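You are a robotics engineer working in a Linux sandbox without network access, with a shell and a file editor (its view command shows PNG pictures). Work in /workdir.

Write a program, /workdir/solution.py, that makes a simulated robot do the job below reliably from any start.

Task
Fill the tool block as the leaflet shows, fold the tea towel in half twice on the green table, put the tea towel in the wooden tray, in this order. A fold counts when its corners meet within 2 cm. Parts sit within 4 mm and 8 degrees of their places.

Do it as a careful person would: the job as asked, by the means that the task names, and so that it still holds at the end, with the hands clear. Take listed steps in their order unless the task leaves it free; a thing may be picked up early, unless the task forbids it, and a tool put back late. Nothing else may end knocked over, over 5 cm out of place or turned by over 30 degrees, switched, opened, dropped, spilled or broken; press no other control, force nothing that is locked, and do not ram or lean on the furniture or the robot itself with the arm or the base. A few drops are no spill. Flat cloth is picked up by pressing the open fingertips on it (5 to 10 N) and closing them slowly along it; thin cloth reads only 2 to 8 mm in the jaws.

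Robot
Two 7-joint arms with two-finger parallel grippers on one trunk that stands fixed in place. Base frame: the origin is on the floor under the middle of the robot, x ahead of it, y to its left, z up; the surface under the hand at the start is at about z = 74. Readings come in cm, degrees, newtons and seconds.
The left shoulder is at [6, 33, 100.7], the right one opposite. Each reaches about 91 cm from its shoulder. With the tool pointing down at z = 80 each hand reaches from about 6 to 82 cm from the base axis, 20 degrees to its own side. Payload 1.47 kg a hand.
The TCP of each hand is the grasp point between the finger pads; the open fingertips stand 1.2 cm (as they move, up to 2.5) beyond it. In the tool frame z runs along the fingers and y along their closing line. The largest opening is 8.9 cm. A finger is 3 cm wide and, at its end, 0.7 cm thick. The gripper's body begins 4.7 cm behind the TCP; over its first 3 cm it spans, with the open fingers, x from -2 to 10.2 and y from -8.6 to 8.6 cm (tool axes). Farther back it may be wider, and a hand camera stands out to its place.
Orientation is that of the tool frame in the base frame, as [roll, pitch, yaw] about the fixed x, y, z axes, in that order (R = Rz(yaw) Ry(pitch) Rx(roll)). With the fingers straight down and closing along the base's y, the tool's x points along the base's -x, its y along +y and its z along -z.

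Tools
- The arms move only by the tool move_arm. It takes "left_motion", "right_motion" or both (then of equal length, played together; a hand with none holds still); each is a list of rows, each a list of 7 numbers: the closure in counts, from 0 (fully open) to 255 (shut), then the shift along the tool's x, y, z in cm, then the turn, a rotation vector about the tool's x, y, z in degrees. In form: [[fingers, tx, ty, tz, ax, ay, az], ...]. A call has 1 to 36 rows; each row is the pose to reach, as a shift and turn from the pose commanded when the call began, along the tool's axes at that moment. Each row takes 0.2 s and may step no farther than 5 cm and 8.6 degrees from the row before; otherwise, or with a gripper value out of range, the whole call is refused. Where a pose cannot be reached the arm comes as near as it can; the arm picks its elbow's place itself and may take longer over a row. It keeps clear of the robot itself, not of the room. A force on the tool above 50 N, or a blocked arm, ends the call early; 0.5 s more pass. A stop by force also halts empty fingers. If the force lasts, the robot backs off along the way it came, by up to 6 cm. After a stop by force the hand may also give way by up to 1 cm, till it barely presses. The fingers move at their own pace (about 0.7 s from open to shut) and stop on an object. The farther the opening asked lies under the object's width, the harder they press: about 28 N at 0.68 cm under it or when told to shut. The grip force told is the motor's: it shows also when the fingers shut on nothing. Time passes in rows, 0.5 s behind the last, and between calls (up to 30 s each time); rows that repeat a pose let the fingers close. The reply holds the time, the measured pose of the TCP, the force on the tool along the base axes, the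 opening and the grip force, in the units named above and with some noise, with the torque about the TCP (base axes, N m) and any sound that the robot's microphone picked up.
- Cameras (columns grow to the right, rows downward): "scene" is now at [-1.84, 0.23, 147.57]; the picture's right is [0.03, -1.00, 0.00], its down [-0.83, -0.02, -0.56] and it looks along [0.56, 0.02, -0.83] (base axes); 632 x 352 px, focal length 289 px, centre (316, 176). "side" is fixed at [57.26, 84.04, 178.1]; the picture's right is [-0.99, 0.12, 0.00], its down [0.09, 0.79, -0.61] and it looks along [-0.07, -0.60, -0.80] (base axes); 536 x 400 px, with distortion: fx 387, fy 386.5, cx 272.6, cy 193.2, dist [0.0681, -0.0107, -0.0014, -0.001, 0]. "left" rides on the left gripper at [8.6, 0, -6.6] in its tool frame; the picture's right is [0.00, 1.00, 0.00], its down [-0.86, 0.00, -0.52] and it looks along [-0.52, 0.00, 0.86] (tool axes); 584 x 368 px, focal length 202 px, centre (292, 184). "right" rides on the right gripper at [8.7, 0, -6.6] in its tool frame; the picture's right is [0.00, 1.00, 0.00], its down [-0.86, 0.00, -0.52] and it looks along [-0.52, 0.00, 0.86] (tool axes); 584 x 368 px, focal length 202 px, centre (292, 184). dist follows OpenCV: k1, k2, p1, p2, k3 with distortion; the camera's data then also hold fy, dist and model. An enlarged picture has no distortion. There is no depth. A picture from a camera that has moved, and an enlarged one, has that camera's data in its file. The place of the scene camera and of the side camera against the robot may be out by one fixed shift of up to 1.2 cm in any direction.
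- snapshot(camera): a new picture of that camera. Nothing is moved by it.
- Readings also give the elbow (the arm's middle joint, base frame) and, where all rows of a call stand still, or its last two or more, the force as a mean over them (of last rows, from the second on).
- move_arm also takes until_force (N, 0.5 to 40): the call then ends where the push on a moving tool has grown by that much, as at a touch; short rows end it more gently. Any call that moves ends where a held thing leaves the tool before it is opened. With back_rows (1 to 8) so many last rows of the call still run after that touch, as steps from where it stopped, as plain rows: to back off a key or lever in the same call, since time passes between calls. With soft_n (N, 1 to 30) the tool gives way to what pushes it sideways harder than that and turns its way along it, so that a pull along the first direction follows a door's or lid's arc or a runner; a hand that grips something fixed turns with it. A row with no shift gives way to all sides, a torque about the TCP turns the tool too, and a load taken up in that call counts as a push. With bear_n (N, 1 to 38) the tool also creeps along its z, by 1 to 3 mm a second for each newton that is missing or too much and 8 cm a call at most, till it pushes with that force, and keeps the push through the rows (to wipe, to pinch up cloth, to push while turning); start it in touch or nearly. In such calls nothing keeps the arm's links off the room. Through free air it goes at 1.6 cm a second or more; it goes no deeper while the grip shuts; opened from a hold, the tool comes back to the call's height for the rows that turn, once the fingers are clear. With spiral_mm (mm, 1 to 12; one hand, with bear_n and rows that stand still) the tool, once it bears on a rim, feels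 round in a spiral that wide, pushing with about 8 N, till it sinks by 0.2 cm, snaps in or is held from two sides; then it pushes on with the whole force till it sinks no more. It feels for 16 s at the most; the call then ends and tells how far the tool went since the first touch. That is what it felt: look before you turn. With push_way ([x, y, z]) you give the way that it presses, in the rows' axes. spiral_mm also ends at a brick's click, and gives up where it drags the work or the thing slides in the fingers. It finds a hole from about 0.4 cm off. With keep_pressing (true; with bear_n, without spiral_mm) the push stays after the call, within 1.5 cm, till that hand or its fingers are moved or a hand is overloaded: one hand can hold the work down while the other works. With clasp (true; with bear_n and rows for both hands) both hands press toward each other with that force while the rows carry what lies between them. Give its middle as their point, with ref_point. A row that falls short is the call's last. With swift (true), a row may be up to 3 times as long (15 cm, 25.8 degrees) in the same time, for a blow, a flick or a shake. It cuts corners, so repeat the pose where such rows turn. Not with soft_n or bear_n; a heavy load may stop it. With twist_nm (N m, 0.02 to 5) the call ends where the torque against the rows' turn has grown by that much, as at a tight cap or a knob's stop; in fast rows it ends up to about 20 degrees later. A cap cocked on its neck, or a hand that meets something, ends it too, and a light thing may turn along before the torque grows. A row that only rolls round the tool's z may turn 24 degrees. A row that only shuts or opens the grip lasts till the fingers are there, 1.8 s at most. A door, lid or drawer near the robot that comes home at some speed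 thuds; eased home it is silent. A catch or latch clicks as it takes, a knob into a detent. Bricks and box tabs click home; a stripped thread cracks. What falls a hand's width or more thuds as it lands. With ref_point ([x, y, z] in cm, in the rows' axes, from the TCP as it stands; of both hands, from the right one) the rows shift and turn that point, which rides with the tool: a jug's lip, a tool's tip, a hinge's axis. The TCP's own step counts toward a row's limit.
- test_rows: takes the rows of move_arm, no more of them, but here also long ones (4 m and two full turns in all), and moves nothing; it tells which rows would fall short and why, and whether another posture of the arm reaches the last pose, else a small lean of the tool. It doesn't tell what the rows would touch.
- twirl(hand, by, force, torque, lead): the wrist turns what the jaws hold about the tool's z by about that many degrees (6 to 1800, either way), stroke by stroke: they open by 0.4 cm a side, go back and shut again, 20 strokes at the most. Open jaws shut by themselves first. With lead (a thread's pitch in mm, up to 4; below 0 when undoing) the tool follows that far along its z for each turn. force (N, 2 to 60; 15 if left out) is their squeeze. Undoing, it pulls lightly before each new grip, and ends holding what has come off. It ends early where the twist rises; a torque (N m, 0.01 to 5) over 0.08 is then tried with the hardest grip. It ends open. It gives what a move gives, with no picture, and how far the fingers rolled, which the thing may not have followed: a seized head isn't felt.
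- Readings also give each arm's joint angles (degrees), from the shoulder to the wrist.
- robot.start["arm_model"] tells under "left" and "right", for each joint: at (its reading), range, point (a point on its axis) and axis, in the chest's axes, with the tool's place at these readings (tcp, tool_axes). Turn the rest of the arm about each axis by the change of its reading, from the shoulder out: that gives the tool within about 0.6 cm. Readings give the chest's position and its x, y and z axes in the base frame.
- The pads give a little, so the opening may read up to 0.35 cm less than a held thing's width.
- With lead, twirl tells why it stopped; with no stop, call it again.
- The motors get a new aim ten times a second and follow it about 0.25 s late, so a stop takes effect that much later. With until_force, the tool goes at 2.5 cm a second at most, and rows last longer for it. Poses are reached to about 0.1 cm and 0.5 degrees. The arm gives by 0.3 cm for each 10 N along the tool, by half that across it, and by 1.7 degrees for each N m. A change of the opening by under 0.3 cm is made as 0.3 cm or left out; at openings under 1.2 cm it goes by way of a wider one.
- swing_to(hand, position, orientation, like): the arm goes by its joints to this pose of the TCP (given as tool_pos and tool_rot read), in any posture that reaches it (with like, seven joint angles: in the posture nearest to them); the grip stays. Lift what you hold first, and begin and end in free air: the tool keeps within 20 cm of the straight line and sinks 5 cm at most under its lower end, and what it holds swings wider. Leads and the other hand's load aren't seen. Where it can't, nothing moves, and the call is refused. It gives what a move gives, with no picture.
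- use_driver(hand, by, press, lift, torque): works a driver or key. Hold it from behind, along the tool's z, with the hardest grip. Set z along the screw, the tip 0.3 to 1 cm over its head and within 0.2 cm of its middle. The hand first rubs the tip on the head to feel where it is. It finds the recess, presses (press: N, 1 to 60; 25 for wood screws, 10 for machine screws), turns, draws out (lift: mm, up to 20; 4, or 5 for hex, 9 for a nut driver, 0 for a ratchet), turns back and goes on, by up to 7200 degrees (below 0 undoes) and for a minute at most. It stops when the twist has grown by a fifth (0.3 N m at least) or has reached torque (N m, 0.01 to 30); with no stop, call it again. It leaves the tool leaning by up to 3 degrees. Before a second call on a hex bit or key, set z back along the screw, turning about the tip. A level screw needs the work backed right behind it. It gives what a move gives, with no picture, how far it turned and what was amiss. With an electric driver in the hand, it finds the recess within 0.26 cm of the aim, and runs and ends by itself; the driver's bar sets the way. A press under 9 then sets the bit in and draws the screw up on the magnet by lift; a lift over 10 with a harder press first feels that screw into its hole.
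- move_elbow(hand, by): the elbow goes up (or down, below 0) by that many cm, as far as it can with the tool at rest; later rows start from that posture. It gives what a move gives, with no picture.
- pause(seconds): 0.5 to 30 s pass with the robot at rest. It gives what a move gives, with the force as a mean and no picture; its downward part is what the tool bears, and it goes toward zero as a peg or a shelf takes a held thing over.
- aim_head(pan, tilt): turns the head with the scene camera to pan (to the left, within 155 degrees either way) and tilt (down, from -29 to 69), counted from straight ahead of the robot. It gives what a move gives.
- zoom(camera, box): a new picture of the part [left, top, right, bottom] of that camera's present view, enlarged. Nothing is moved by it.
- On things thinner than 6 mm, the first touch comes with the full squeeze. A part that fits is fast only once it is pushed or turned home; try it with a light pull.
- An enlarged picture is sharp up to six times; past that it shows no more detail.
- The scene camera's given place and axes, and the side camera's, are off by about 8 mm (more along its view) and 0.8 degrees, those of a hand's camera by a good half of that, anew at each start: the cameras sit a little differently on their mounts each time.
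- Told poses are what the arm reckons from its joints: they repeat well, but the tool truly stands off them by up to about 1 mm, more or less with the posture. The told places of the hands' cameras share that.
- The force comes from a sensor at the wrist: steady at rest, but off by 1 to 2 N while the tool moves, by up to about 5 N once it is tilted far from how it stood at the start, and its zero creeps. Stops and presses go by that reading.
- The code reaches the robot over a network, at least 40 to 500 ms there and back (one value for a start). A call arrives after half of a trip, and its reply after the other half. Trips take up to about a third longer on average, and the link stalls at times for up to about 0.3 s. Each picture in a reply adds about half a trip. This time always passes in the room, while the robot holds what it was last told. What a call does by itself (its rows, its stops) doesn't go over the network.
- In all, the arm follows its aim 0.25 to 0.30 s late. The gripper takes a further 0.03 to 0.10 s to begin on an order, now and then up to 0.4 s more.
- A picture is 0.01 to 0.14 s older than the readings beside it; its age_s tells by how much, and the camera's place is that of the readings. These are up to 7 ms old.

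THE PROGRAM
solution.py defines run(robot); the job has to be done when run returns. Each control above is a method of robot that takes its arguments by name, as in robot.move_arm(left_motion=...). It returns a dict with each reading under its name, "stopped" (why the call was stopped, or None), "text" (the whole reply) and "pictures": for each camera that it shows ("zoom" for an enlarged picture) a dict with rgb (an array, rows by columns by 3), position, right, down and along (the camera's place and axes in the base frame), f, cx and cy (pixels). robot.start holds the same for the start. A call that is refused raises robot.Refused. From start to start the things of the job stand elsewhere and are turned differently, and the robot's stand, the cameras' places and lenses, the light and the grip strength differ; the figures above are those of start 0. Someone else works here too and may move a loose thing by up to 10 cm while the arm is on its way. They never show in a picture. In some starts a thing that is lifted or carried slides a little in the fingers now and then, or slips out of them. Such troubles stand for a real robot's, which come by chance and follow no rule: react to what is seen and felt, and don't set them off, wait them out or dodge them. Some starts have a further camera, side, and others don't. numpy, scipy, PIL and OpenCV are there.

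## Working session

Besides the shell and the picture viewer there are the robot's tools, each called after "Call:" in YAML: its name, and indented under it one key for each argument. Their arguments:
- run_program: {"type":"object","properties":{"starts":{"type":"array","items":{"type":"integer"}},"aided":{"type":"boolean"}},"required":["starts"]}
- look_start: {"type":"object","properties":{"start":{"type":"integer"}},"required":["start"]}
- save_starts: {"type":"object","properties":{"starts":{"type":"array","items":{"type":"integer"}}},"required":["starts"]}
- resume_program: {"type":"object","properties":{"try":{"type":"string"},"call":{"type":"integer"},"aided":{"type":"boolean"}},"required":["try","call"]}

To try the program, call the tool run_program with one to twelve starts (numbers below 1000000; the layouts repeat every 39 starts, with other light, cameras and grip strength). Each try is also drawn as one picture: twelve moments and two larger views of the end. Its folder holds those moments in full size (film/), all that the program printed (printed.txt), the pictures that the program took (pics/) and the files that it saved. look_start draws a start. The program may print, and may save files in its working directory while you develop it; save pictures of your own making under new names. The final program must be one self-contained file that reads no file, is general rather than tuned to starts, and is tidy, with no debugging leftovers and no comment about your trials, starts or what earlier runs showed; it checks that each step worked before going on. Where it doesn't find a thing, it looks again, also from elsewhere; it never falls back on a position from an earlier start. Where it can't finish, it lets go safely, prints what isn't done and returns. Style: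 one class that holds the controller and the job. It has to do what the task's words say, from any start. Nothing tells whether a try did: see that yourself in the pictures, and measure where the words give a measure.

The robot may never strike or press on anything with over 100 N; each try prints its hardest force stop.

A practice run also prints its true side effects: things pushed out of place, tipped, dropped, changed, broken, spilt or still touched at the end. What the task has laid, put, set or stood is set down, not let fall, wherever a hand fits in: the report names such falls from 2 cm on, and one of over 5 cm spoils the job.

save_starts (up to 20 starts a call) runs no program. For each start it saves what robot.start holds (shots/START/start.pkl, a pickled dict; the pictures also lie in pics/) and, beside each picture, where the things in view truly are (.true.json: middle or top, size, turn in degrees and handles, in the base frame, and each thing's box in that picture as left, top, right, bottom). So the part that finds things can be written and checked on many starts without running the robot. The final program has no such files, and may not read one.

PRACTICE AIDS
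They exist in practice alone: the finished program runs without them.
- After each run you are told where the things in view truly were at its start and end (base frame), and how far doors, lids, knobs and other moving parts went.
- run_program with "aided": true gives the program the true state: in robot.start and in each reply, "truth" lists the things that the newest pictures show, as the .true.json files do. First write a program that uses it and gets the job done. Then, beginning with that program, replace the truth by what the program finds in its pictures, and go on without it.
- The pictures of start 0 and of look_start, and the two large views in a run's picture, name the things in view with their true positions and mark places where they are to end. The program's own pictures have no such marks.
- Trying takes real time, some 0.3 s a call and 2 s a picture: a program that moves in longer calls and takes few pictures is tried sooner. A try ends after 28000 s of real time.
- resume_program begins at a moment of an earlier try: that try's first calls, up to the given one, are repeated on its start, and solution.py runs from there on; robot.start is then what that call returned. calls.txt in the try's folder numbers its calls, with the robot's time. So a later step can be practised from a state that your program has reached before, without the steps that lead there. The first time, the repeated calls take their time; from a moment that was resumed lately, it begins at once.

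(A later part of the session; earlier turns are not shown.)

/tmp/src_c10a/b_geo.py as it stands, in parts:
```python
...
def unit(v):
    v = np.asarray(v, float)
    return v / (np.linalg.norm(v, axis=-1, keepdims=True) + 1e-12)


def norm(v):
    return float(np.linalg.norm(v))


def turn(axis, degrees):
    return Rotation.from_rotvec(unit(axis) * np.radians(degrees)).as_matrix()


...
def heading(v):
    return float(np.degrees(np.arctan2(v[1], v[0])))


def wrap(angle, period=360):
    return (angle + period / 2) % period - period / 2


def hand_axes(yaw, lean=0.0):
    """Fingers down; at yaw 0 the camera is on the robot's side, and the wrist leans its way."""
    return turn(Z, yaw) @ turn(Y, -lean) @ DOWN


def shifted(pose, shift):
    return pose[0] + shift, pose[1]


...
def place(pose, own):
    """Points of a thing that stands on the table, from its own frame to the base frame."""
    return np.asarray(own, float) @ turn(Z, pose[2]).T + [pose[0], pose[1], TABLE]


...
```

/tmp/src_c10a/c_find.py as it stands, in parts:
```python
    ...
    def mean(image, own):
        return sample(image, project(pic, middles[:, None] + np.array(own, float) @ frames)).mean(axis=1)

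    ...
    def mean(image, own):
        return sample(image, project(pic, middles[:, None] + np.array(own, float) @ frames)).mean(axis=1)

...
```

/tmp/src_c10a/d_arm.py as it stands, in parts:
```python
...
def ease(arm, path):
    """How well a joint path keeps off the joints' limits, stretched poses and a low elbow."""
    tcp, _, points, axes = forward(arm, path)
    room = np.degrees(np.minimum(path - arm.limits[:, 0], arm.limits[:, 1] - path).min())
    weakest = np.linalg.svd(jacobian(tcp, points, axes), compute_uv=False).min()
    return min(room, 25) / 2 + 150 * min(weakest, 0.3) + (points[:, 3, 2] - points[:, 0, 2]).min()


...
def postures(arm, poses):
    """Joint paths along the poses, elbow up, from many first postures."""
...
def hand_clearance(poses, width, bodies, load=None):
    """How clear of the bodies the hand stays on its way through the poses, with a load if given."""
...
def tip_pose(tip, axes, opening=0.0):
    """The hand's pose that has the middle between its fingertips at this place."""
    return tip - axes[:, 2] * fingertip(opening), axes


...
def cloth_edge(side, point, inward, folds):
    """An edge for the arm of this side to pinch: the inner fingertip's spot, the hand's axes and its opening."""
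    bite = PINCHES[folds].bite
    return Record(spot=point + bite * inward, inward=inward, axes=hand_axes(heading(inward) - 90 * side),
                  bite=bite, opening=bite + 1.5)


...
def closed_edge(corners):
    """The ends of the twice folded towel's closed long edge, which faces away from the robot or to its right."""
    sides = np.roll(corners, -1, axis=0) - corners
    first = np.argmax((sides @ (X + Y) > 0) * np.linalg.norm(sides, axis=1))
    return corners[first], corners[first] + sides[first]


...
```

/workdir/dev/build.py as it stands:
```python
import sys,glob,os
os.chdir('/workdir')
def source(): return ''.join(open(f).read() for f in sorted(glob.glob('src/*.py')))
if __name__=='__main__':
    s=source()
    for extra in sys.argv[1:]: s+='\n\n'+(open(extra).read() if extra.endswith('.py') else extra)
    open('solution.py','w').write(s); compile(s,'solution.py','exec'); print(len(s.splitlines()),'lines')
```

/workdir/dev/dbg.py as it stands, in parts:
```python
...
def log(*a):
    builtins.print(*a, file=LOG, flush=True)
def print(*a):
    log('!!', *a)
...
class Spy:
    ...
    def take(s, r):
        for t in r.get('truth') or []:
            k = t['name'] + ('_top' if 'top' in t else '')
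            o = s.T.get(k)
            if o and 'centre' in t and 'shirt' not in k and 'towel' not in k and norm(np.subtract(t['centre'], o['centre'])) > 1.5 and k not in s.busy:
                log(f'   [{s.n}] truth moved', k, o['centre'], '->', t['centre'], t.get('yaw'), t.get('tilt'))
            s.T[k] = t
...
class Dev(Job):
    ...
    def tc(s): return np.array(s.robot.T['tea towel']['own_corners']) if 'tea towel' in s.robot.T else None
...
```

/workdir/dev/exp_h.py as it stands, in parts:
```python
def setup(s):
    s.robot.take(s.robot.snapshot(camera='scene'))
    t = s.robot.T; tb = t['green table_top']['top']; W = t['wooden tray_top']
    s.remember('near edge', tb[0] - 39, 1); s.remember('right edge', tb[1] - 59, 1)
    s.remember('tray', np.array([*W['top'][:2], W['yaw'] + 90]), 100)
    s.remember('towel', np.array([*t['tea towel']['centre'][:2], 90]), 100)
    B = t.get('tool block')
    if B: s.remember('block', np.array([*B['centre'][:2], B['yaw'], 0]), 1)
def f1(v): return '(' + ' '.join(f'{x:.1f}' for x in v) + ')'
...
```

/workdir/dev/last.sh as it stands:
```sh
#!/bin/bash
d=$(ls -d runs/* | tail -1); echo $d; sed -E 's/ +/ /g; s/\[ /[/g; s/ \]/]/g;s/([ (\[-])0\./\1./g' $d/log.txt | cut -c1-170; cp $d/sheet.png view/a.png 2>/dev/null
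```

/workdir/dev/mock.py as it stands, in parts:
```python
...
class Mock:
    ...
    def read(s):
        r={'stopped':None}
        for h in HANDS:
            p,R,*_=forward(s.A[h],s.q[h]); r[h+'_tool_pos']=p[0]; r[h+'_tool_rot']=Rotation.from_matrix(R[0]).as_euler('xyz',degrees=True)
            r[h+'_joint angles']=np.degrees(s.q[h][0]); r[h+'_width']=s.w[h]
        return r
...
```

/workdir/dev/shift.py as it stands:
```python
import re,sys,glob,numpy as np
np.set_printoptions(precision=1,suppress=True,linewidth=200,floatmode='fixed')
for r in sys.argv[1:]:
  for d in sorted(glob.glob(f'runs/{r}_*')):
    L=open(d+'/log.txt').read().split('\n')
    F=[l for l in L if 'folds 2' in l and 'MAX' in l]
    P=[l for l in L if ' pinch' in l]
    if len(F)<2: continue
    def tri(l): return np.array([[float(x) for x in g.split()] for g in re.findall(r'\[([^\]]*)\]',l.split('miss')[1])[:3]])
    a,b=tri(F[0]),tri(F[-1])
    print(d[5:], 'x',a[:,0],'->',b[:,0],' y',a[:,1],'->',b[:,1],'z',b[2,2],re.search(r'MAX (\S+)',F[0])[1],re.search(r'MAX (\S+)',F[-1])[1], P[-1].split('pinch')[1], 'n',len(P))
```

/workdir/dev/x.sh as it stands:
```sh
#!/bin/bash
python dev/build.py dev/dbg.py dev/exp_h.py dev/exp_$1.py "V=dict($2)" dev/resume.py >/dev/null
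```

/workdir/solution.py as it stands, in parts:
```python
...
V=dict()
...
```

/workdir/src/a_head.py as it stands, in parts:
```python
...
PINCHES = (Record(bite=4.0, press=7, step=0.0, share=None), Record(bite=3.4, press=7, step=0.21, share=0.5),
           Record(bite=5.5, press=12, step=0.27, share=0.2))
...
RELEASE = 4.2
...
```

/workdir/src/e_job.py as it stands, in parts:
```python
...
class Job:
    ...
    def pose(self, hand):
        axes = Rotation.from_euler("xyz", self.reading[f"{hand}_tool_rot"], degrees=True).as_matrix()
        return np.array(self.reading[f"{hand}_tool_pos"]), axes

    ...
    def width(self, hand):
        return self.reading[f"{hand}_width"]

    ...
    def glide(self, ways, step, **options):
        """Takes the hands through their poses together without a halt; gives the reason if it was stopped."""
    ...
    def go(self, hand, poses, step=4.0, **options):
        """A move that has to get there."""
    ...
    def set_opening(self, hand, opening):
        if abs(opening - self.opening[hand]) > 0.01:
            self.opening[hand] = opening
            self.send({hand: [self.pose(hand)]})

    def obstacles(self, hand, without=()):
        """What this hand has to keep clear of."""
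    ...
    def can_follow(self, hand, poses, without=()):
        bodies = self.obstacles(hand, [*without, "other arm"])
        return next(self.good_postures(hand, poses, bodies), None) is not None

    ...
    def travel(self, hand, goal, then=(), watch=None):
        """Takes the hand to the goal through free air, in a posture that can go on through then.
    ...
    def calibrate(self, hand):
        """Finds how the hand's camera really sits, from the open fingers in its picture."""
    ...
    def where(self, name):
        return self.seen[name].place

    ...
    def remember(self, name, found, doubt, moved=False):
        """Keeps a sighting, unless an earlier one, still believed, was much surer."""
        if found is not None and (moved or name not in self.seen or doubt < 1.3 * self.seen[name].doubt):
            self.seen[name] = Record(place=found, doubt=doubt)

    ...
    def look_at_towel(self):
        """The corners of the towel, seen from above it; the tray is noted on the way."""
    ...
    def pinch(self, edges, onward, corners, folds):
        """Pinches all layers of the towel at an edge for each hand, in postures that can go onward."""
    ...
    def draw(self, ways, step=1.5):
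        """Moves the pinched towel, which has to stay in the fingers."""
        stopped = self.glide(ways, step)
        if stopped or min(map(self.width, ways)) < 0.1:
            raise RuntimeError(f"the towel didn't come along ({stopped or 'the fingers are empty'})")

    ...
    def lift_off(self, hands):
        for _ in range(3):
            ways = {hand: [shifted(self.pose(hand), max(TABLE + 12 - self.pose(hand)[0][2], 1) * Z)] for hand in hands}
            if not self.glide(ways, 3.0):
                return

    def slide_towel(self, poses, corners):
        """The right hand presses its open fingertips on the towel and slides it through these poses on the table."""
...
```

```bash
cd /workdir; sed -n '/^def tray_corners/,$p' src/c_find.py; sed -n 94,127p src/b_geo.py; cat dev/exp_h.py dev/resume.py
```

```text
def tray_corners(pose):
    return place(pose, box_corners(TRAY_SIZE)[[0, 4, 6, 2]])


def fit_tray(pic, pose, reach):
    """The tray's pose within reach of the given one, from what shows of its rim, and its score."""
    corners = tray_corners((0, 0, 0)) - TABLE * Z
    inner, outer = ([outline_of(corners, grow)[1::2] + up * Z for up in (0, TRAY_SIZE[2])] for grow in (-0.5, 0.5))
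    stages = ((reach, reach, 2 * reach), (1, 1, 4), 1.5), ((1, 1, 4), (0.2, 0.2, 1), 1.0)
    return match_rim(pic, "wood", inner, outer, pose, stages)


def towel_points(pic, allowed, height=0.1):
    """The cells of GRID that the towel covers, known by its pale ground and red stripes."""
    stripes = top_view(pic, colour_map(pic, "stripe") * pic.free, height)
    cloth = (top_view(pic, colour_map(pic, "paper") * pic.free, height) + stripes > 0.5) & allowed(GRID)
    cloth = ndimage.binary_opening(ndimage.binary_fill_holes(ndimage.binary_closing(cloth)), iterations=7)
    for points in blobs(cloth, 150):
        cells = tuple(np.round((points - GRID[0, 0]) / CELL).astype(int).T)
        if 0.06 < stripes[cells].mean() < 0.7:
            return points
    return None


def find_towel(pic, allowed):
    """The pose of the open towel, and how far what is seen of it falls short of its size."""
    points = towel_points(pic, allowed)
    if points is None:
        return None, 0
    pose, *size = bounding_box(points)
    return pose, 1 + abs(size - TOWEL_SIZE).sum()


def towel_corners(pic, allowed, height):
    """The corners of the towel's outline (near right, far right, far left, near left), if all of it shows."""
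    points = towel_points(pic, allowed, height)
    if points is None:
        return None
    pose = bounding_box(points)[0]
    pose[2] = wrap(pose[2], 90)
    own = (points - pose[:2]) @ turn(Z, pose[2])[:2, :2]
    half, corners = abs(own).max(axis=0), []
    for signs in ((-1, -1), (1, -1), (1, 1), (-1, 1)):
        out = own * signs
        corner = half
        for _ in range(3):
            beside = [abs(out[:, 1 - k] - corner[1 - k] + 2.2) < 0.6 for k in range(2)]
            if not all(map(np.any, beside)):
                return None
            corner = np.array([out[beside[k], k].max() for k in range(2)])
        corners.append(np.r_[corner * signs, 0])
    corners = place(pose, corners)
    return corners if (sample(pic.free, project(pic, outline_of(corners, 0.8))) > 0.99).mean() > 0.93 else None


def outline_of(corners, grow):
    """Points along the sides of a level quadrangle that is grown by so much."""
    grown = corners + grow * sum(unit(corners - np.roll(corners, k, axis=0)) for k in (-1, 1))
    return np.concatenate([np.linspace(a, b, 20, endpoint=False) for a, b in zip(grown, np.roll(grown, -1, axis=0))])


def towel_lies_at(pic, corners, tolerance):
    """Whether the picture shows no bare table within these corners of the towel."""
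    inner = project(pic, outline_of(corners, -tolerance))
    shown = sample(pic.free, inner) > 0.99
    return (sample(colour_map(pic, "green"), inner)[shown] > 0.5).sum() <= 0.12 * shown.sum()


def edge_is_lifted(pic, edge):
    """Whether the picture shows no cloth left lying where a pinched edge has been."""
    along = np.cross(edge.inward, Z)
    pixels = project(pic, [edge.spot + (inside - edge.bite) * edge.inward + aside * along
                           for inside, aside in product((1.2, 1.6, 2.0), np.arange(0, 5, 0.5))])
    bare = sample(colour_map(pic, "green") + colour_map(pic, "wood"), pixels)[sample(pic.free, pixels) > 0.99]
    return (bare > 0.5).sum() >= 0.45 * len(bare)


def folds_of(corners, tolerance):
    """How often a towel with this outline is folded; None if its corners don't meet."""
    sides = np.linalg.norm(corners - np.roll(corners, -1, axis=0), axis=1)
    misses = abs(np.roll(sides, int(sides[0] < sides[1])) - np.tile(FOLDED_SIZES, 2)).max(axis=1)
    return int(misses.argmin()) if misses.min() < tolerance else None


def find_tool(pic, colour, allowed):
    """A lying tool as (foot, axis), from its handle and the stem that leaves it."""
    match = colour_map(pic, colour)
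    mask = ndimage.binary_closing(top_view(pic, match * pic.free, TOOL.radius) > 0.4, iterations=2)
    for points in blobs(ndimage.binary_opening(mask), 6.0)[:6]:
        pose, length, width = bounding_box(points)
        if not (6.8 < length < 11.5 and 0.9 < width < 3.4 and allowed(pose[:2])):
            continue

        def handle(x):
            axis = turn(Z, x[2]) @ X
            return np.array([x[0], x[1], TABLE + TOOL.radius]) - axis * TOOL.handle / 2, axis

        def model(x):
            return cylinder_outline(pic.origin, *handle(x), TOOL.outline, TOOL.handle, np.linspace(0.5, 8, 16))

        x, found = fit_outline(pic, model, pose, (0.5, 0.5, 5), (0.6, 0.25, 0.1), lambda p: sample(match, p))
        if found[:32].mean() < 0.5 or found[32:].mean() < 0.15:
            continue
        stems = []
        for yaw in (x[2], x[2] + 180):
            foot, axis = handle(np.r_[x[:2], yaw])
            line = foot + np.linspace(9.3, 11.2, 8)[:, None] * axis
            middle, left, right = (sample(pic.log, project(pic, line + k * np.cross(Z, axis))) for k in (0, -0.55, 0.55))
            contrast = np.minimum(np.linalg.norm(middle - left, axis=1), np.linalg.norm(middle - right, axis=1))
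            head = project(pic, foot + np.linspace(12, 13.6, 5)[:, None] * axis)
            shown = sample(pic.free, project(pic, line)) > 0.99
            stems.append(np.median(contrast * shown) * (1.2 - sample(colour_map(pic, "green"), head).mean()))
        if max(stems) > 0.06 and max(stems) > 2 * min(stems):
            return handle(np.r_[x[:2], x[2] + 180 * np.argmax(stems)])
    return None


def standing_vials(pic, match, ground, middles):
    """How well a standing vial fits with its cap over each of the middles: scores, feet and axes."""
    away = unit((middles - pic.origin) * (1, 1, 0))
    frames = np.stack([away, np.cross(Z, away), np.tile(Z, (len(away), 1))], axis=1)

    def mean(image, own):
        return sample(image, project(pic, middles[:, None] + np.array(own, float) @ frames)).mean(axis=1)

    top = [(0, 0, 6), (1, 0, 6), (-1, 0, 6), (0, 1, 6), (0, -1, 6), (-1.35, 0, 5.4)]
    rim = [(2.0, 0, 6), (1.4, 1.4, 6), (1.4, -1.4, 6), (0, 2, 6), (0, -2, 6)]
    body = [(-1.3, y, z) for y in (-0.4, 0.4) for z in (0.8, 2, 3.2)]
    around = [(0, y, z) for y in (-2.2, 2.2) for z in (0.3, 3, 5.5)] + [(-2.4, y, 0) for y in (-1, 0, 1)]
    scores = (mean(match, top) * (1 - 0.7 * mean(match, rim)) * (1 - 0.8 * mean(colour_map(pic, "green"), body))
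              * np.minimum(1, 0.1 + 1.5 * mean(ground, around)) * (1 - 0.7 * mean(match, around)))
    return scores, middles, frames[:, 2]


def facing(pic, middles, axes):
    """For lying vials, the rows: along the axis away from the camera, across it, and toward the camera."""
    axes = axes * np.sign(((middles - pic.origin) * axes).sum(axis=-1, keepdims=True) + 1e-9)
    across = unit(np.cross(axes, middles - pic.origin))
    return np.stack([axes, across, np.cross(axes, across)], axis=-2)


def lying_vials(pic, match, ground, middles):
    """The same for a vial that lies over each of the middles, whichever way it points."""
    axes = np.tile([turn(Z, yaw) @ X for yaw in range(0, 180, 15)], (len(middles), 1))
    middles = np.repeat(middles + VIAL.radius * Z, 12, axis=0)
    frames = facing(pic, middles, axes)

    def mean(image, own):
        return sample(image, project(pic, middles[:, None] + np.array(own, float) @ frames)).mean(axis=1)

    body = [(x * s, y, z * s) for s in (-1, 1) for x, y, z in ((0.5, 0, 0), (2.4, -1.1, 0), (2.4, 1.1, 0), (2.3, 0, 1), (2.7, 0, 1.2))]
    around = [(x * s, y, z * s) for s in (-1, 1) for x, y, z in ((0, 2 * s, 0), (2.4, -1.65, 0), (2.4, 1.65, 0), (3.2, 0, 1.4), (3.6, 0, 1.4))]
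    table = colour_map(pic, "green")
    scores = (np.sqrt(mean(match, body)) * (1 - mean(table, body)) * (1 - mean(match, around))
              * np.minimum(1, 0.1 + 1.2 * mean(ground, around)))
    return scores, middles - axes * VIAL.length / 2, axes


def vial_surface(pic, foot, axis, places, spread):
    """The pixels of bands round a lying vial, at these places along it, on its upper side toward the camera."""
    up = unit(facing(pic, foot, axis)[2] + 0.5 * Z)
    ring = np.array([turn(axis, angle) @ up for angle in np.linspace(-spread, spread, 9)])
    return project(pic, foot + VIAL.filling * ring + np.multiply.outer(places, axis)[:, None])


def neck_contrast(pic, foot, axis):
    """How plainly the empty glass shows between a lying vial's filling and its cap."""
    filling, neck, cap = sample(pic.log, vial_surface(pic, foot, axis, (3.0, 4.3, 5.4), 65))
    return np.percentile(np.minimum(*(np.linalg.norm(neck - other, axis=1) for other in (filling, cap))), 65)


def vial_colour(pic, foot, axis):
    """The colour of a vial, from the part of it that faces upward; None if it is no vial's."""
    if axis[2] > 0.7:
        pixels = project(pic, foot + list(product((-0.7, 0, 0.7), (-0.7, 0, 0.7), [VIAL.length])))
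    else:
        pixels = vial_surface(pic, foot, axis, (1, 2, 3, 5.4), 25)
    likeness = {colour: sample(colour_map(pic, colour), pixels).mean() for colour in VIALS}
    return max(likeness, key=likeness.get) if max(likeness.values()) > 0.35 else None


def fit_vial(pic, colour, foot, axis):
    """The vial on the table near this pose: the share of its outline that fits, its foot and its axis."""
    like = np.maximum(colour_map(pic, colour), 0.6 * (1 - colour_map(pic, "green")))
    middle = foot + axis * VIAL.length / 2

    def pose(x):
        turned = turn(Z, x[2]) @ axis
        return middle + (x[0], x[1], 0) - turned * VIAL.length / 2, turned

    x, found = fit_outline(pic, lambda x: part_outline(pic.origin, colour, *pose(x)), np.zeros(3), (0.5, 0.5, 8),
                           (0.55, 0.4, 0.2, 0.1), lambda pixels: sample(like, pixels))
    return np.mean([found[:12].mean(), found[12:27].mean(), found[-15:].mean(), found[-15:].mean()]), *pose(x)


def fit_lying_vial(pic, colour, foot, axis):
    """The same for a lying vial, whose cap is at either end; it counts for less than a standing one."""
    both = [fit_vial(pic, colour, foot, axis), fit_vial(pic, colour, foot + VIAL.length * axis, -axis)]
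    necks = [neck_contrast(pic, *fit[1:]) for fit in both]
    merits = [fit[0] + 0.8 * neck / (sum(necks) + 0.05) for fit, neck in zip(both, necks)]
    share, foot, axis = both[np.argmax(merits)]
    return share - 0.12 if abs(merits[0] - merits[1]) > 0.15 and max(necks) > 0.1 else 0, foot, axis


def find_vials(pic, allowed, ground, fallen):
    """The vials in the picture as {colour: (foot, axis)}; ground tells which pixels are open table."""
    fits = []
    for guess, fit, height in ((standing_vials, fit_vial, VIAL.length), (lying_vials, fit_lying_vial, VIAL.radius))[:1 + fallen]:
        guesses, every = [], 1 + (guess is lying_vials)
        for colour in VIALS:
            match = colour_map(pic, colour) * pic.free
            spots = GRID[::every, ::every][cv2.blur(top_view(pic, match, height), (7, 7))[::every, ::every] > 0.45]
            spots = spots[allowed(spots) & (np.linalg.norm(spots - pic.origin[:2], axis=1) < 3 * (pic.origin[2] - TABLE - 6))]
            if len(spots):
                scores, feet, axes = guess(pic, match, ground, np.c_[spots, np.full(len(spots), TABLE)])
                for _ in range(2):
                    best = scores.argmax()
                    guesses.append((scores[best], colour, feet[best], axes[best]))
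                    scores[np.linalg.norm(feet - feet[best] + 3 * (axes - axes[best]), axis=1) < 2.5] = 0
        tried = []
        for score, colour, foot, axis in sorted(guesses, key=lambda item: -item[0]):
            if score > 0.35 and all(norm(foot + 3 * axis - middle) > 1.5 for middle in tried):
                tried.append(foot + 3 * axis)
                share, foot, axis = fit(pic, colour, foot, axis)
                fits.append(((score + share) * (share > 0.25), foot, axis))
    found = {}
    for merit, foot, axis in sorted(fits, key=lambda item: -item[0]):
        colour, sight = vial_colour(pic, foot, axis), unit(foot + 3 * axis - pic.origin)
        if merit > 1.12 and colour and all(norm(np.cross(f + 3 * a - pic.origin, sight)) > 1.8 for f, a in found.values()):
            found.setdefault(colour, (foot, axis))
    return found


def shows_bare_table(pic, colour, foot, axis):
    """Whether the picture plainly shows the table where the part should be."""
    heights = (2, 4, 6) if KIND[colour] is TOOL else (4.9, 5.4, 5.9)
    pixels = project(pic, foot + np.outer(heights, axis))
    return sample(colour_map(pic, "green") * pic.free, pixels).min() > 0.7 and norm(foot - pic.origin) < 55


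def shows_part(pic, colour, foot, axis):
    """Whether the picture shows the part's colour where its handle or cap should be."""
    heights = np.linspace(4.2, 7.8, 7) if KIND[colour] is TOOL else np.linspace(5.2, 6.2, 5)
    pixels = project(pic, foot + np.outer(heights, axis))
    shown = sample(pic.free, pixels) > 0.99
    return shown.sum() > 1 and sample(colour_map(pic, colour), pixels)[shown].mean() > 0.35


def find_again(pic, colour, foot, axis):
    """A part that is expected close to this pose, as (foot, axis); None if its outline doesn't show there."""
    foot, axis, share = fit_part(pic, colour, foot, axis, np.array([X, Z, Y]), (0.5, 0.01, 0.5, 5))
    plain = vial_colour(pic, foot, axis) == colour if KIND[colour] is VIAL else shows_part(pic, colour, foot, axis)
    return (foot, axis) if share > 0.4 and plain else None


def part_outline(eye, colour, foot, axis):
    if KIND[colour] is TOOL:
        return cylinder_outline(eye, foot, axis, TOOL.outline, TOOL.handle, np.linspace(0.4, 8, 20))
    filling = cylinder_outline(eye, foot + 0.28 * axis, axis, VIAL.filling, 3.6, np.linspace(0.3, 3.3, 6))[:, :-15]
    cap = cylinder_outline(eye, foot + axis * (VIAL.length - VIAL.cap), axis, VIAL.cap_radius, VIAL.cap, (0.3, 0.6, 0.9), span=85)
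    return np.concatenate([filling, cap], axis=1)


def fit_part(pic, colour, foot, axis, axes, spread, reaches=(0.5, 0.25, 0.12, 0.06)):
    """The foot and axis of a part near the given ones, and the share of its outline that fits.

    The part may be shifted along the three axes and turned about the second, by about spread.
    """
    pivot = 6.8 if KIND[colour] is TOOL else 4.2
    match = colour_map(pic, colour)
    if KIND[colour] is VIAL:
        match = np.maximum(match, 0.5 * (1 - colour_map(pic, "green")))

    def pose(x):
        turned = turn(axes[:, 1], x[3]) @ axis
        return foot + axes @ x[:3] + pivot * (axis - turned), turned

    x, found = fit_outline(pic, lambda x: part_outline(pic.origin, colour, *pose(x)), np.zeros(4), spread,
                           reaches, lambda pixels: sample(match, pixels))
    return (*pose(x), found.mean())
def fingertip(width):
    """How far the fingertips stand beyond the TCP at this opening."""
    return np.sqrt(5.5 ** 2 - (np.clip(width, 0, FULL_OPENING) / 2 - 0.85) ** 2) - 3.02


@lru_cache(maxsize=None)
def hand_pieces(width):
    """Points on the hand's convex pieces, in its own frame; the last three are its camera."""
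    t, w = fingertip(width), width / 2
    wide, bend = 5.5 + 0.35 * width, t - 7 - 0.11 * width
    finger = [((-1.55, 1.55, w, w + 0.7, t), (-1.6, 1.6, w, w + 0.7, t - 4.3)),
              ((-1.0, 1.0, w + 0.7, w + 1.3, t - 0.9), (-1.0, 1.0, w + 0.7, w + 1.3, t - 4.3)),
              ((-1.5, 1.5, w + 0.5, w + 1.7, t - 3.7), (-1.5, 1.5, w + 0.5, w + 2.0, t - 5.1)),
              ((-1.5, 1.5, w + 0.5, w + 2.0, t - 5.1), (-1.5, 1.5, 1.3, 2.7, -7.6)),
              ((-0.7, 0.7, w + 0.8, w + 2.0, t - 4.1), (-0.7, 0.7, wide - 1.8, wide, bend)),
              ((-0.7, 0.7, wide - 1.8, wide, bend), (-0.7, 0.7, 3.0, 5.2, -9.0))]
    shapes = [[(x0, x1, side * y0, side * y1, z) for x0, x1, y0, y1, z in piece]
              for side in (-1, 1) for piece in finger]
    shapes += [((-2.4, 2.4, -5.2, 5.2, -4.7), (-3.7, 3.7, -5.0, 5.0, -15.0)),
               ((-3.8, 3.8, -5.3, 5.3, -15.0), (-3.8, 3.8, -5.3, 5.3, -18.0)),
               ((9.0, 10.2, -1.5, 1.5, -6.1), (7.2, 11.2, -1.5, 1.5, -8.0)),
               ((7.2, 11.2, -1.5, 1.5, -8.0), (8.2, 9.4, -1.5, 1.5, -10.1)),
               ((7.6, 9.2, -0.6, 0.6, -8.6), (2.8, 4.4, -0.6, 0.6, -12.3))]
    pieces = []
    for ends in shapes:
        corners = np.array([[[(x, y, e[4]) for x in e[:2]] for y in e[2:4]] for e in ends])
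        counts = [int(np.linalg.norm(np.diff(corners, axis=k), axis=-1).max() / 0.9) + 2 for k in range(3)]
        points = ndimage.zoom(corners, [n / 2 for n in counts] + [1], order=1, mode="nearest")
        shell = np.ones(counts, bool)
        shell[1:-1, 1:-1, 1:-1] = False
        pieces.append(points[shell])
    return pieces


def setup(s):
    s.robot.take(s.robot.snapshot(camera='scene'))
    t = s.robot.T; tb = t['green table_top']['top']; W = t['wooden tray_top']
    s.remember('near edge', tb[0] - 39, 1); s.remember('right edge', tb[1] - 59, 1)
    s.remember('tray', np.array([*W['top'][:2], W['yaw'] + 90]), 100)
    s.remember('towel', np.array([*t['tea towel']['centre'][:2], 90]), 100)
    B = t.get('tool block')
    if B: s.remember('block', np.array([*B['centre'][:2], B['yaw'], 0]), 1)
def f1(v): return '(' + ' '.join(f'{x:.1f}' for x in v) + ')'
def spread(s, tag):
    t = s.tc(); p, R = s.pose('right'); F = turn(Z, heading(R[:, 1]))
    log(tag, f"w {s.width('right')} h {p[2] - 2.5 - TABLE:.1f} yaw {heading(R[:, 1]):.0f}", f1((t[0] - p * (1, 1, 0) - TABLE * Z) @ F), '|', *[f1((q - t[0]) @ F) for q in t[1:]], f'MAX {max(norm(a - b) for a in t for b in t):.2f}')
def own(s, tag):
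    r = s.robot.snapshot(camera='right'); s.robot.take(r); cv2.imwrite(f'z_{tag}.png', r['pictures']['right']['rgb'][..., ::-1]); spread(s, tag)
def far_edge(s, corners, at=.47):
    sides = np.roll(corners, -1, axis=0) - corners
    first = np.argmax((sides @ (X + Y) > 0) * np.linalg.norm(sides, axis=1))
    inward, point = np.cross(Z, unit(sides[first])), corners[first] + at * sides[first]
    return cloth_edge(-1, point, inward), 2 * (corners.mean(axis=0) - point) @ inward


def sheet(tags):
    ims = [cv2.imread(f'z_{k}.png')[:300, 92:492] for k in tags]; ims += [ims[0] * 0] * (-len(ims) % 4)
    cv2.imwrite('sheet.png', cv2.resize(np.vstack([np.hstack(ims[i:i + 4]) for i in range(0, len(ims), 4)]), None, fx=.75, fy=.75, interpolation=cv2.INTER_AREA))
def left_edge(s, c, inset):
    nr, fr, fl, nl = c; inward = -unit(nl + fl - nr - fr); away = np.cross(Z, inward)
    point = (nl + fl) / 2 + (inset - 7.2) * away
    return cloth_edge(-1, point, inward), 2 * (c.mean(axis=0) - point) @ inward, (c.mean(axis=0) - point) @ away

MODEL = {'left': {'at': [76.05, -22.1, -65.59, 118.24, -21.04, 72.41, -161.21], 'range': [[-175.0, 175.0], [-116.0, 118.0], [-175.0, 175.0], [-3.0, 181.0], [-175.0, 175.0], [-95.0, 178.0], [-175.0, 175.0]], 'point': [[6.0, 33.0, 0.0], [6.0, 33.0, 0.0], [3.34, 43.7, 27.15], [8.47, 42.9, 27.96], [42.35, 34.33, 24.53], [42.35, 34.33, 24.53], [49.55, 31.88, 14.84]], 'axis': [[0.0, 0.0, -1.0], [0.9705, 0.2411, 0.0], [0.0907, -0.3651, -0.9265], [0.1978, 0.9184, -0.3426], [-0.9028, 0.3068, 0.3015], [0.3217, 0.9468, -0.0002], [-0.0007, 0.0005, 1.0]], 'slides': [False, False, False, False, False, False, False], 'tcp': [49.56, 31.87, -0.14], 'tool_axes': [[-1.0, -0.0004, -0.0007], [-0.0004, 1.0, -0.0005], [0.0007, -0.0005, -1.0]]}, 'right': {'at': [60.46, -21.44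, -21.35, 116.56, -7.68, 83.6, -138.74], 'range': [[-175.0, 175.0], [-116.0, 118.0], [-175.0, 175.0], [-3.0, 181.0], [-175.0, 175.0], [-95.0, 178.0], [-175.0, 175.0]], 'point': [[6.0, -33.0, 0.0], [6.0, -33.0, 0.0], [0.72, -42.32, 27.27], [4.63, -39.3, 29.06], [31.51, -17.03, 32.86], [31.51, -17.03, 32.86], [37.22, -12.01, 23.16]], 'axis': [[0.0, 0.0, 1.0], [-0.87, 0.4931, 0.0], [-0.1802, -0.318, 0.9308], [-0.6432, 0.754, 0.133], [0.7462, 0.6563, -0.1118], [-0.6604, 0.7509, 0.0003], [-0.0005, 0.0, -1.0]], 'slides': [False, False, False, False, False, False, False], 'tcp': [37.21, -12.01, 8.18], 'tool_axes': [[-1.0, -0.0012, 0.0005], [-0.0012, 1.0, 0.0], [-0.0005, 0.0, -1.0]]}}
CHEST = [-0.0, -0.0, 100.7]
_run = run
def run(robot):
    st = robot.start
    st.setdefault('arm_model', MODEL); st.setdefault('chest position', CHEST)
    st['pictures'] = dict(st.get('pictures') or {})
    for h in HANDS:
        if h not in st['pictures']:
            r = robot.snapshot(camera=h); st['pictures'][h] = r['pictures'][h]
            if r.get('truth'): st['truth'] = list(st.get('truth') or []) + r['truth']
    _run(robot)
```

```bash
cd /workdir; python - <<'E'
import json,glob,numpy as np
np.set_printoptions(precision=0,suppress=True,linewidth=200)
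for k in range(39):
    T={}
    for f in glob.glob(f'shots/{k}/pics/*.true.json'):
        d=json.load(open(f)); d=d if isinstance(d,list) else d.get('things',d)
        for t in d: T[t['name']+('_top' if 'top' in t else '')]=t
    tb=T['green table_top']['top']; W=T['wooden tray_top']; B=T['tool block']; tw=T['tea towel']; L=[v for n,v in T.items() if 'leaflet' in n][0]
    print(k,'edge %.0f %.0f'%(tb[0]-39,tb[1]-59),'tray',np.array(W['top'][:2]),'%.0f'%((W['yaw']+180)%180-90),'towel',np.array(tw['centre'][:2]),'block',np.array(B['centre'][:2]),'%.0f'%B['yaw'],'leaf',np.array((L.get('centre') or L.get('top'))[:2]))
print({k:v for k,v in T.items() if 'tray' in k})
E
```

```text
Traceback (most recent call last):
  File "<stdin>", line 8, in <module>
IndexError: list index out of range
```

```bash
cd /workdir; cat > dev/lay.py <<'E'
import json,glob,numpy as np
np.set_printoptions(precision=0,suppress=True,linewidth=200)
def truth(k):
    T={}
    for f in glob.glob(f'shots/{k}/pics/*.true.json'):
        d=json.load(open(f)); d=d if isinstance(d,list) else d.get('things',d)
        for t in d: T[t['name']+('_top' if 'top' in t else '')]=t
    return T
if __name__=='__main__':
  for k in range(39):
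    T=truth(k)
    tb=T['green table_top']['top']; W=T['wooden tray_top']; B=T['tool block']; tw=T['tea towel']
    print(k,'e %.0f %.0f'%(tb[0]-39,tb[1]-59),'tray %.0f %.0f'%tuple(W['top'][:2]),'%.0f'%((W['yaw']+180)%180-90),'tw %.0f %.0f'%tuple(tw['centre'][:2]),'bl %.0f %.0f'%tuple(B['centre'][:2]),'%.0f'%B['yaw'])
  print(list(T)); print({k:v for k,v in T.items() if 'tray' in k or 'towel' in k})
E
python dev/lay.py
```

```text
0 e 28 -59 tray 58 -41 -20 tw 43 -5 bl 60 34 89
1 e 28 -59 tray 46 -39 9 tw 44 -2 bl 62 38 -90
2 e 32 -69 tray 59 -48 1 tw 50 -14 bl 65 22 103
3 e 28 -64 tray 57 -43 -11 tw 45 -10 bl 59 39 89
4 e 22 -64 tray 40 -48 17 tw 37 -9 bl 54 38 87
5 e 28 -64 tray 47 -48 -20 tw 43 -8 bl 62 29 -97
6 e 22 -69 tray 54 -50 22 tw 37 -14 bl 55 31 -99
7 e 22 -54 tray 44 -37 -27 tw 41 0 bl 56 50 -86
8 e 22 -59 tray 41 -40 15 tw 40 -3 bl 56 33 -101
9 e 28 -59 tray 54 -40 21 tw 44 -5 bl 60 35 -74
10 e 28 -69 tray 57 -48 15 tw 43 -14 bl 58 25 -86
11 e 28 -59 tray 45 -39 21 tw 44 -2 bl 62 39 101
12 e 28 -69 tray 51 -54 13 tw 45 -13 bl 63 22 -89
13 e 28 -59 tray 46 -42 -12 tw 46 0 bl 61 34 -95
14 e 28 -69 tray 57 -52 -11 tw 45 -13 bl 62 28 -83
15 e 28 -59 tray 46 -40 2 tw 44 -5 bl 59 32 -94
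16 e 38 -64 tray 61 -46 -15 tw 55 -8 bl 72 29 -93
17 e 28 -64 tray 48 -48 -6 tw 43 -6 bl 60 34 89
18 e 22 -54 tray 53 -34 -28 tw 38 0 bl 58 39 -99
19 e 22 -64 tray 45 -47 17 tw 38 -10 bl 56 38 77
20 e 28 -64 tray 53 -44 -17 tw 44 -7 bl 61 25 84
21 e 28 -64 tray 56 -44 -4 tw 45 -8 bl 59 28 -85
22 e 32 -69 tray 63 -52 -19 tw 48 -15 bl 66 20 -100
23 e 22 -64 tray 48 -49 11 tw 38 -9 bl 56 32 -95
24 e 28 -74 tray 55 -56 -19 tw 44 -16 bl 62 23 -79
25 e 32 -54 tray 54 -36 14 tw 51 4 bl 64 46 100
26 e 22 -74 tray 42 -57 -15 tw 40 -18 bl 58 21 -81
27 e 28 -54 tray 51 -36 -29 tw 44 1 bl 60 38 -94
28 e 22 -59 tray 47 -44 20 tw 42 -5 bl 55 36 87
29 e 28 -64 tray 51 -46 -22 tw 45 -8 bl 59 30 -92
30 e 28 -54 tray 47 -34 -2 tw 42 2 bl 60 49 -72
31 e 22 -69 tray 50 -47 0 tw 38 -14 bl 57 28 -86
32 e 32 -69 tray 50 -49 14 tw 50 -13 bl 67 25 -100
33 e 22 -54 tray 52 -39 14 tw 40 4 bl 56 40 -100
34 e 32 -64 tray 57 -45 3 tw 50 -8 bl 66 32 109
35 e 32 -69 tray 55 -51 22 tw 50 -13 bl 65 27 -86
36 e 28 -54 tray 50 -38 -16 tw 45 4 bl 59 41 -93
37 e 22 -59 tray 44 -42 -24 tw 38 -5 bl 56 33 -82
38 e 28 -64 tray 49 -49 -20 tw 42 -6 bl 61 30 -94
['tool block', 'little spade', 'little rake', 'little tamper', 'little brush', 'little dibber', 'gravel vial', 'sand vial', 'charcoal vial', 'chalk vial', 'bark vial', 'tea towel', 'green table_top', 'wooden tray_top', 'wooden tray']
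{'tea towel': {'name': 'tea towel', 'centre': [42.5, -6.3, 74.1], 'corners': [[27.1, -26.3, 74.1], [55.2, -27.3, 74.1], [57.3, 12.9, 74.1], [29.1, 13.9, 74.1]], 'top_z': 74.3, 'own_corners': [[27.1, -26.3, 74.1], [55.2, -27.3, 74.1], [57.3, 12.9, 74.1], [29.1, 13.9, 74.1]], 'lies_open': 1.0, 'box': [0, 30, 258, 192]}, 'wooden tray_top': {'name': 'wooden tray', 'top': [48.7, -48.8, 74.5], 'size': [18.4, 24.4], 'yaw': 70.0}, 'wooden tray': {'name': 'wooden tray', 'centre': [48.7, -48.8, 75.4], 'size': [20.0, 26.0, 2.8], 'yaw': -110.0, 'tilt': 0, 'foot_top_z': [74.0, 76.8], 'box': [0, 129, 34, 223]}}
```

```bash
cd /workdir; cat > dev/exp_s.py <<'E'
def turn_tray(s, yaw):
    start = s.where('tray'); spin = wrap(yaw - start[2], 180)
    if 'spin' in s.__dict__: spin = -s.spin
    s.spin = spin
    poses = [start + (0, 0, spin * k / 8) for k in range(9)]
    best = None
    for own_, off in (((0, 9.6), 0), ((0, -9.6), 0), ((0, 9.6), 180), ((0, -9.6), 180)):
        way = [tip_pose(place(p, (*own_, 1.7)), hand_axes(p[2] + off), 0.8) for p in poses]
        e = max((ease(s.arms['right'], p) for p in postures(s.arms['right'], way)), default=-99)
        if best is None or e > best[0]: best = e, way
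    way = best[1]; s.opening['right'] = 2.8
    s.travel('right', shifted(way[0], 6 * Z), way)
    s.go('right', way[:1], 1.5); s.set_opening('right', 0.0); log('tray grip', s.width('right'), round(best[0]))
    s.glide({'right': way[1:]}, 1.5); s.set_opening('right', 2.8); s.lift_off(['right'])
    s.remember('tray', poses[-1], 100, True); W = s.robot.T['wooden tray']; log('tray', poses[-1], W['centre'], W['yaw'] + 90)
def MAIN(s):
    P = PINCHES[2]; P.bite = V.get('bite', 4.5); P.press = V.get('press', 10); P.step = V.get('step', P.step); P.share = V.get('share', P.share)
    setup(s); s.calibrate('right')
    corners = s.look_at_towel(); tags = []
    if not V.get('ready'):
        first, last = closed_edge(corners); pose = np.r_[corners.mean(axis=0)[:2], heading(last - first)]
        tray = s.where('tray'); beta = np.clip(heading(np.r_[tray[:2] - pose[:2], 0]), -115, -65)
        berth = np.r_[tray[:2] - 26.5 * turn(Z, beta)[:2, 0], beta]
        mid = (pose + berth) / 2; mid[1] = max(mid[1], tray[1] + 27)
        s.slide_towel([pose, mid, berth], corners); s.remember('towel', berth, 1, True)
        turn_tray(s, beta)
        corners = s.look_at_towel(); log('READY', s.robot.n)
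    tray = s.where('tray'); u = turn(Z, wrap(tray[2] + 90, 180) - 90) @ X
    first, last = corners[0], corners[1]
    F = turn(Z, heading(u))
    def shot(tag):
        r = s.robot.snapshot(camera='right'); s.robot.take(r)
        cv2.imwrite(f'z_{tag}.png', cv2.resize(r['pictures']['right']['rgb'][50:300, 125:459, ::-1], (440, 330))); tags.append(tag)
        t = s.tc(); log(tag, f"w {s.width('right')}", f1((t[0] - first) @ F), *[f1((q - t[0]) @ F) for q in t[1:]], f'MAX {max(norm(a - b) for a in t for b in t):.2f}')
    inward = unit(corners[2] + corners[3] - first - last)
    edge = cloth_edge(1, (first + last) / 2, inward, 2)
    spin = turn(Z, heading(u) - heading(-inward))
    end = place(tray, (0, 0, 0)) + spin @ (edge.spot - corners.mean(axis=0)) + 0.7 * u
    way = [tip_pose(edge.spot + (end - edge.spot) * share + up * Z, spin @ edge.axes) for share, up in V.get('cross', ((0.03, 3), (0.12, 5.5), (0.65, 5.5), (0.9, 4.2), (1, 2.5)))]
    send = s.send
    def spy(paths, **o):
        if 'bear_n' in o and len(paths['right']) > 10:
            ops = np.maximum(s.opening['right'], V.get('least', 0)); s.opening['right'] = edge.opening; shot('pressed')
            for a, b in V.get('cuts', [(0, 99)]):
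                s.opening['right'] = ops[a:b]; r = send({'right': paths['right'][a:b]}, **o); shot(f'c{a}')
            return r
        return send(paths, **o)
    s.send = spy
    s.pinch({"right": edge}, {"right": way}, corners, 2); s.send = send
    s.draw({"right": way[:2]}); shot('lift')
    s.draw({'right': way[2:3]}); shot('w2'); s.draw({'right': way[3:]}); shot('end')
    s.opening['right'] = np.linspace(1.5, RELEASE, 5); s.send({'right': [s.pose('right')] * 5}); shot('open')
    s.lift_off(['right']); shot('off')
    ims = [cv2.imread(f'z_{k}.png') for k in tags]; ims += [ims[0] * 0] * (-len(ims) % 4)
    cv2.imwrite('sheet.png', cv2.resize(np.vstack([np.hstack(ims[i:i + 4]) for i in range(0, len(ims), 4)]), None, fx=.8, fy=.8, interpolation=cv2.INTER_AREA))
E
sh dev/x.sh s ""; python dev/shift.py 057
```

```text
057_start19502 x [ 0.1 -0.7 -0.6] -> [0.9 0.9 1.6]  y [ 0.5 -0.1  0.8] -> [ 0.3 -0.1  1.2] z 1.1 1.72 2.28  [-0.36, -0.11] [1.29] n 4
057_start19503 x [ 0.1 -0.4  0.6] -> [ -0.2  -9.5 -10.2]  y [ 0.1 -0.5 -1.1] -> [ -0.5  -9.2 -10.2] z 2.0 1.49 14.56  [-0.15] [1.19] n 3
057_start19504 x [ 0.0 -0.1  0.4] -> [ 0.3 -4.7 -3.1]  y [ 0.5 -0.3 -0.4] -> [ -0.8 -20.5 -20.6] z 0.9 1.21 21.04  [0.35] [0.56] n 4
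057_start19507 x [ 0.2 -0.4  0.2] -> [0.5 0.5 1.7]  y [ 0.3 -0.8 -0.7] -> [ 0.3 -0.8 -0.6] z 1.2 1.49 2.14  [-0.29, 0.12] [1.13] n 3
057_start19509 x [0.3 0.1 7.0] -> [0.4 0.0 0.6]  y [ 0.4 -0.1  7.4] -> [0.4 0.0 2.0] z 0.6 10.59 2.19  [0.33] [1.21] n 3
057_start19511 x [0.2 1.7 1.5] -> [ 0.3 -1.8 -1.0]  y [0.1 0.3 0.6] -> [ -1.2 -19.3 -21.0] z 1.6 3.50 21.08  [-0.13] [1.37] n 3
057_start19518 x [-0.1 -0.7 -0.4] -> [-0.1 -0.3 -0.1]  y [ 0.4 -0.3  0.6] -> [ 0.4 -0.4  1.1] z 1.0 1.32 1.60  [-0.4, -0.05] [1.48] n 3
057_start19537 x [ 0.3 -0.1  0.7] -> [0.5 0.1 0.8]  y [ 0.2 -0.5  0.9] -> [0.2 0.0 1.7] z 1.1 2.01 2.21  [-0.2, -0.09] [1.15] n 3
```

Call:
resume_program:
  try: "057_start19504"
  call: 34
  aided: true

```text
start 19504: the program ran to its end; ended at 122 s after 17 calls; force stops 0; side effects: none; picture: runs/060_start19504/film.png
truly, at the start (base frame, cm): tool block middle [54.5, 37.8, 76.0], turned 87.0 degrees; little spade middle [34.8, 27.3, 74.7], turned -178.0 degrees; little rake middle [26.6, 23.7, 74.7], turned 172.0 degrees; little tamper middle [40.1, 21.5, 74.7], turned -173.0 degrees; little brush middle [31.1, 26.4, 74.7], turned -180.0 degrees; little dibber middle [45.2, 22.4, 74.7], turned -173.0 degrees; gravel vial middle [67.9, 1.4, 77.0], turned -177.0 degrees; sand vial middle [57.4, -9.7, 77.0], turned -55.0 degrees; charcoal vial middle [62.7, -11.6, 77.0], turned -173.0 degrees; chalk vial middle [59.9, 7.2, 77.0], turned 33.0 degrees; bark vial middle [61.5, -2.4, 77.0], turned -97.0 degrees; tea towel middle [37.3, -9.1, 74.1], its own corners [[23.1, -30.0, 74.1], [51.3, -29.3, 74.1], [50.8, 10.9, 74.1], [22.7, 10.3, 74.1]], 100% lying open; green table top [61.5, -5.0, 74.0], turned 90.0 degrees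; wooden tray top [39.9, -47.5, 74.5], turned 107.0 degrees; tool block leaflet middle [76.2, 30.0, 87.3], turned -85.0 degrees; wooden tray middle [39.9, -47.5, 75.4], turned -73.0 degrees
truly, at the end (base frame, cm): tool block middle [54.5, 37.8, 76.0], turned 87.0 degrees; little spade middle [34.8, 27.3, 74.7], turned -178.0 degrees; little rake middle [26.6, 23.7, 74.7], turned 172.0 degrees; little tamper middle [40.1, 21.5, 74.7], turned -173.0 degrees; little brush middle [31.1, 26.4, 74.7], turned -180.0 degrees; little dibber middle [45.2, 22.4, 74.7], turned -173.0 degrees; gravel vial middle [67.9, 1.4, 77.0], turned -177.0 degrees; sand vial middle [57.4, -9.7, 77.0], turned -55.0 degrees; charcoal vial middle [62.7, -11.6, 77.0], turned -173.0 degrees; chalk vial middle [59.9, 7.2, 77.0], turned 33.0 degrees; bark vial middle [61.5, -2.4, 77.0], turned -97.0 degrees; tea towel middle [34.7, -21.5, 74.5], its own corners [[38.3, -10.6, 74.1], [38.6, -11.0, 74.3], [38.4, -10.3, 74.8], [38.1, -10.5, 75.1]], 28% lying open; green table top [61.5, -5.0, 74.0], turned 90.0 degrees; wooden tray top [39.9, -47.5, 74.5], turned 107.0 degrees; folded yellow t-shirt middle [46.5, 71.8, 77.1], turned -89.0 degrees; folded yellow t-shirt middle [46.8, 72.2, 75.0], turned -91.0 degrees
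```

```bash
cd /workdir; bash dev/last.sh
```

```text
runs/060_start19504
[6 p3 t98] towel folds 2 sides [13.8 21.4 14.6 20.3] miss [. .5 .2] [-.1 -.3 .8] [.4 -.4 .9] MAX 1.21 tray err [.2 . .] off [-2.3 -26.6]
 [12] stopped: stopped in row 3 (right hand): the held thing left the tool; the commanded pose is now the measured one
[15 p4 t122] swing right [-1. . 1. . . -. -1.]
Traceback (most recent call last):
 File "solution.py", line 2203, in run
 MAIN(job)
 ~~~~^^^^^
 File "solution.py", line 2266, in MAIN
 turn_tray(s, beta)
 ~~~~~~~~~^^^^^^^^^
 File "solution.py", line 2252, in turn_tray
 s.travel('right', shifted(way[0], 6 * Z), way)
 ~~~~~~~~^^^^^^^^^^^^^^^^^^^^^^^^^^^^^^^^^^^^^^
 File "solution.py", line 1268, in travel
 raise RuntimeError(f"the {hand} hand has no clear way")
RuntimeError: the right hand has no clear way

[15 p4 t122] END real 51 cpu 5
```

```bash
cd /workdir; python - <<'E'
s=open('dev/exp_s.py').read()
s=s.replace("""        if best is None or e > best[0]: best = e, way
""","""        ok = s.can_follow('right', way) and hand_clearance(way, 2.8, s.obstacles('right', ['tray'])) > 1
        log(own_, off, round(e), ok); e -= 100 * (not ok) + 0.1 * off
        if best is None or e > best[0]: best = e, way
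""")
open('dev/exp_s.py','w').write(s)
E
sh dev/x.sh s ""
```

```text
(no output)
```

Call:
resume_program:
  try: "057_start19504"
  call: 34
  aided: true

```text
start 19504: the program ran to its end; ended at 164 s after 43 calls; force stops 0; side effects: none; picture: runs/061_start19504/film.png
truly, at the start (base frame, cm): tool block middle [54.5, 37.8, 76.0], turned 87.0 degrees; little spade middle [34.8, 27.3, 74.7], turned -178.0 degrees; little rake middle [26.6, 23.7, 74.7], turned 172.0 degrees; little tamper middle [40.1, 21.5, 74.7], turned -173.0 degrees; little brush middle [31.1, 26.4, 74.7], turned -180.0 degrees; little dibber middle [45.2, 22.4, 74.7], turned -173.0 degrees; gravel vial middle [67.9, 1.4, 77.0], turned -177.0 degrees; sand vial middle [57.4, -9.7, 77.0], turned -55.0 degrees; charcoal vial middle [62.7, -11.6, 77.0], turned -173.0 degrees; chalk vial middle [59.9, 7.2, 77.0], turned 33.0 degrees; bark vial middle [61.5, -2.4, 77.0], turned -97.0 degrees; tea towel middle [37.3, -9.1, 74.1], its own corners [[23.1, -30.0, 74.1], [51.3, -29.3, 74.1], [50.8, 10.9, 74.1], [22.7, 10.3, 74.1]], 100% lying open; green table top [61.5, -5.0, 74.0], turned 90.0 degrees; wooden tray top [39.9, -47.5, 74.5], turned 107.0 degrees; tool block leaflet middle [76.2, 30.0, 87.3], turned -85.0 degrees; wooden tray middle [39.9, -47.5, 75.4], turned -73.0 degrees
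truly, at the end (base frame, cm): tool block middle [54.5, 37.8, 76.0], turned 87.0 degrees; little spade middle [34.8, 27.3, 74.7], turned -178.0 degrees; little rake middle [26.6, 23.7, 74.7], turned 172.0 degrees; little tamper middle [40.1, 21.5, 74.7], turned -173.0 degrees; little brush middle [31.1, 26.4, 74.7], turned -180.0 degrees; little dibber middle [45.2, 22.4, 74.7], turned -173.0 degrees; gravel vial middle [67.9, 1.4, 77.0], turned -177.0 degrees; sand vial middle [57.4, -9.7, 77.0], turned -55.0 degrees; charcoal vial middle [62.7, -11.6, 77.0], turned -173.0 degrees; chalk vial middle [59.9, 7.2, 77.0], turned 33.0 degrees; bark vial middle [61.5, -2.4, 77.0], turned -97.0 degrees; tea towel middle [39.1, -46.6, 75.0], its own corners [[43.2, -34.9, 74.6], [43.3, -35.3, 74.8], [42.2, -35.4, 75.0], [42.9, -37.5, 75.3]], 27% lying open; green table top [61.5, -5.0, 74.0], turned 90.0 degrees; wooden tray top [40.3, -47.6, 74.5], turned -168.0 degrees; wooden tray middle [40.3, -47.6, 75.4], turned 12.0 degrees; folded yellow t-shirt middle [46.5, 71.8, 77.1], turned -89.0 degrees
```

```bash
cd /workdir; bash dev/last.sh
```

```text
runs/061_start19504
[6 p3 t98] towel folds 2 sides [13.8 21.4 14.6 20.3] miss [. .5 .2] [-.1 -.3 .8] [.4 -.4 .9] MAX 1.21 tray err [.2 . .] off [-2.3 -26.6]
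 [12] stopped: stopped in row 3 (right hand): the held thing left the tool; the commanded pose is now the measured one
(0, 9.6) 0 84 False
(0, -9.6) 0 79 True
(0, 9.6) 180 84 False
(0, -9.6) 180 78 True
tray grip .6 79
tray [40.1 -47.5 282.21] [40.3, -47.6, 75.4] 102.0
[22 p5 t131] towel folds 2 sides [14.9 20.3 14.1 21.] miss [.3 -.5 .2] [.1 .3 .8] [-.2 .1 1.] MAX 1.12 tray err [. -.1 .2] off [-26.8 -.1]
READY 22
[24 p5 t140] swing right [2. 1. -. . -1. -1. 1.]
pressed w 6.12 (-20.5 12.1 .1) (.6 .2 .2) (-.3 .2 .8) (-.1 -.2 1.0) MAX 1.12
c0 w 1.2 (-20.5 11.8 .1) (.4 .1 .2) (-.3 .1 .7) (.1 -.1 .9) MAX .91
[31 p8 t151] pinch [.25] [1.2]
lift w 1.12 (-18.0 11.0 .1) (.5 .2 .2) (-.1 .1 .4) (1.8 .1 1.0) MAX 2.03
w2 w 1.12 (-4.0 11.8 .1) (.5 .2 .1) (.3 -.8 .4) (2.4 -.6 .8) MAX 2.63
end w 1.12 (4.4 11.8 .6) (.4 .0 .2) (.3 -1.1 .4) (2.5 -.8 .7) MAX 2.71
open w 4.2 (4.4 11.8 .6) (.4 .0 .2) (.3 -1.1 .4) (2.5 -.8 .7) MAX 2.71
off w 4.2 (4.4 11.8 .6) (.4 .0 .2) (.3 -1.1 .4) (2.5 -.8 .7) MAX 2.71
[41 p13 t163] END real 140 cpu 3
```

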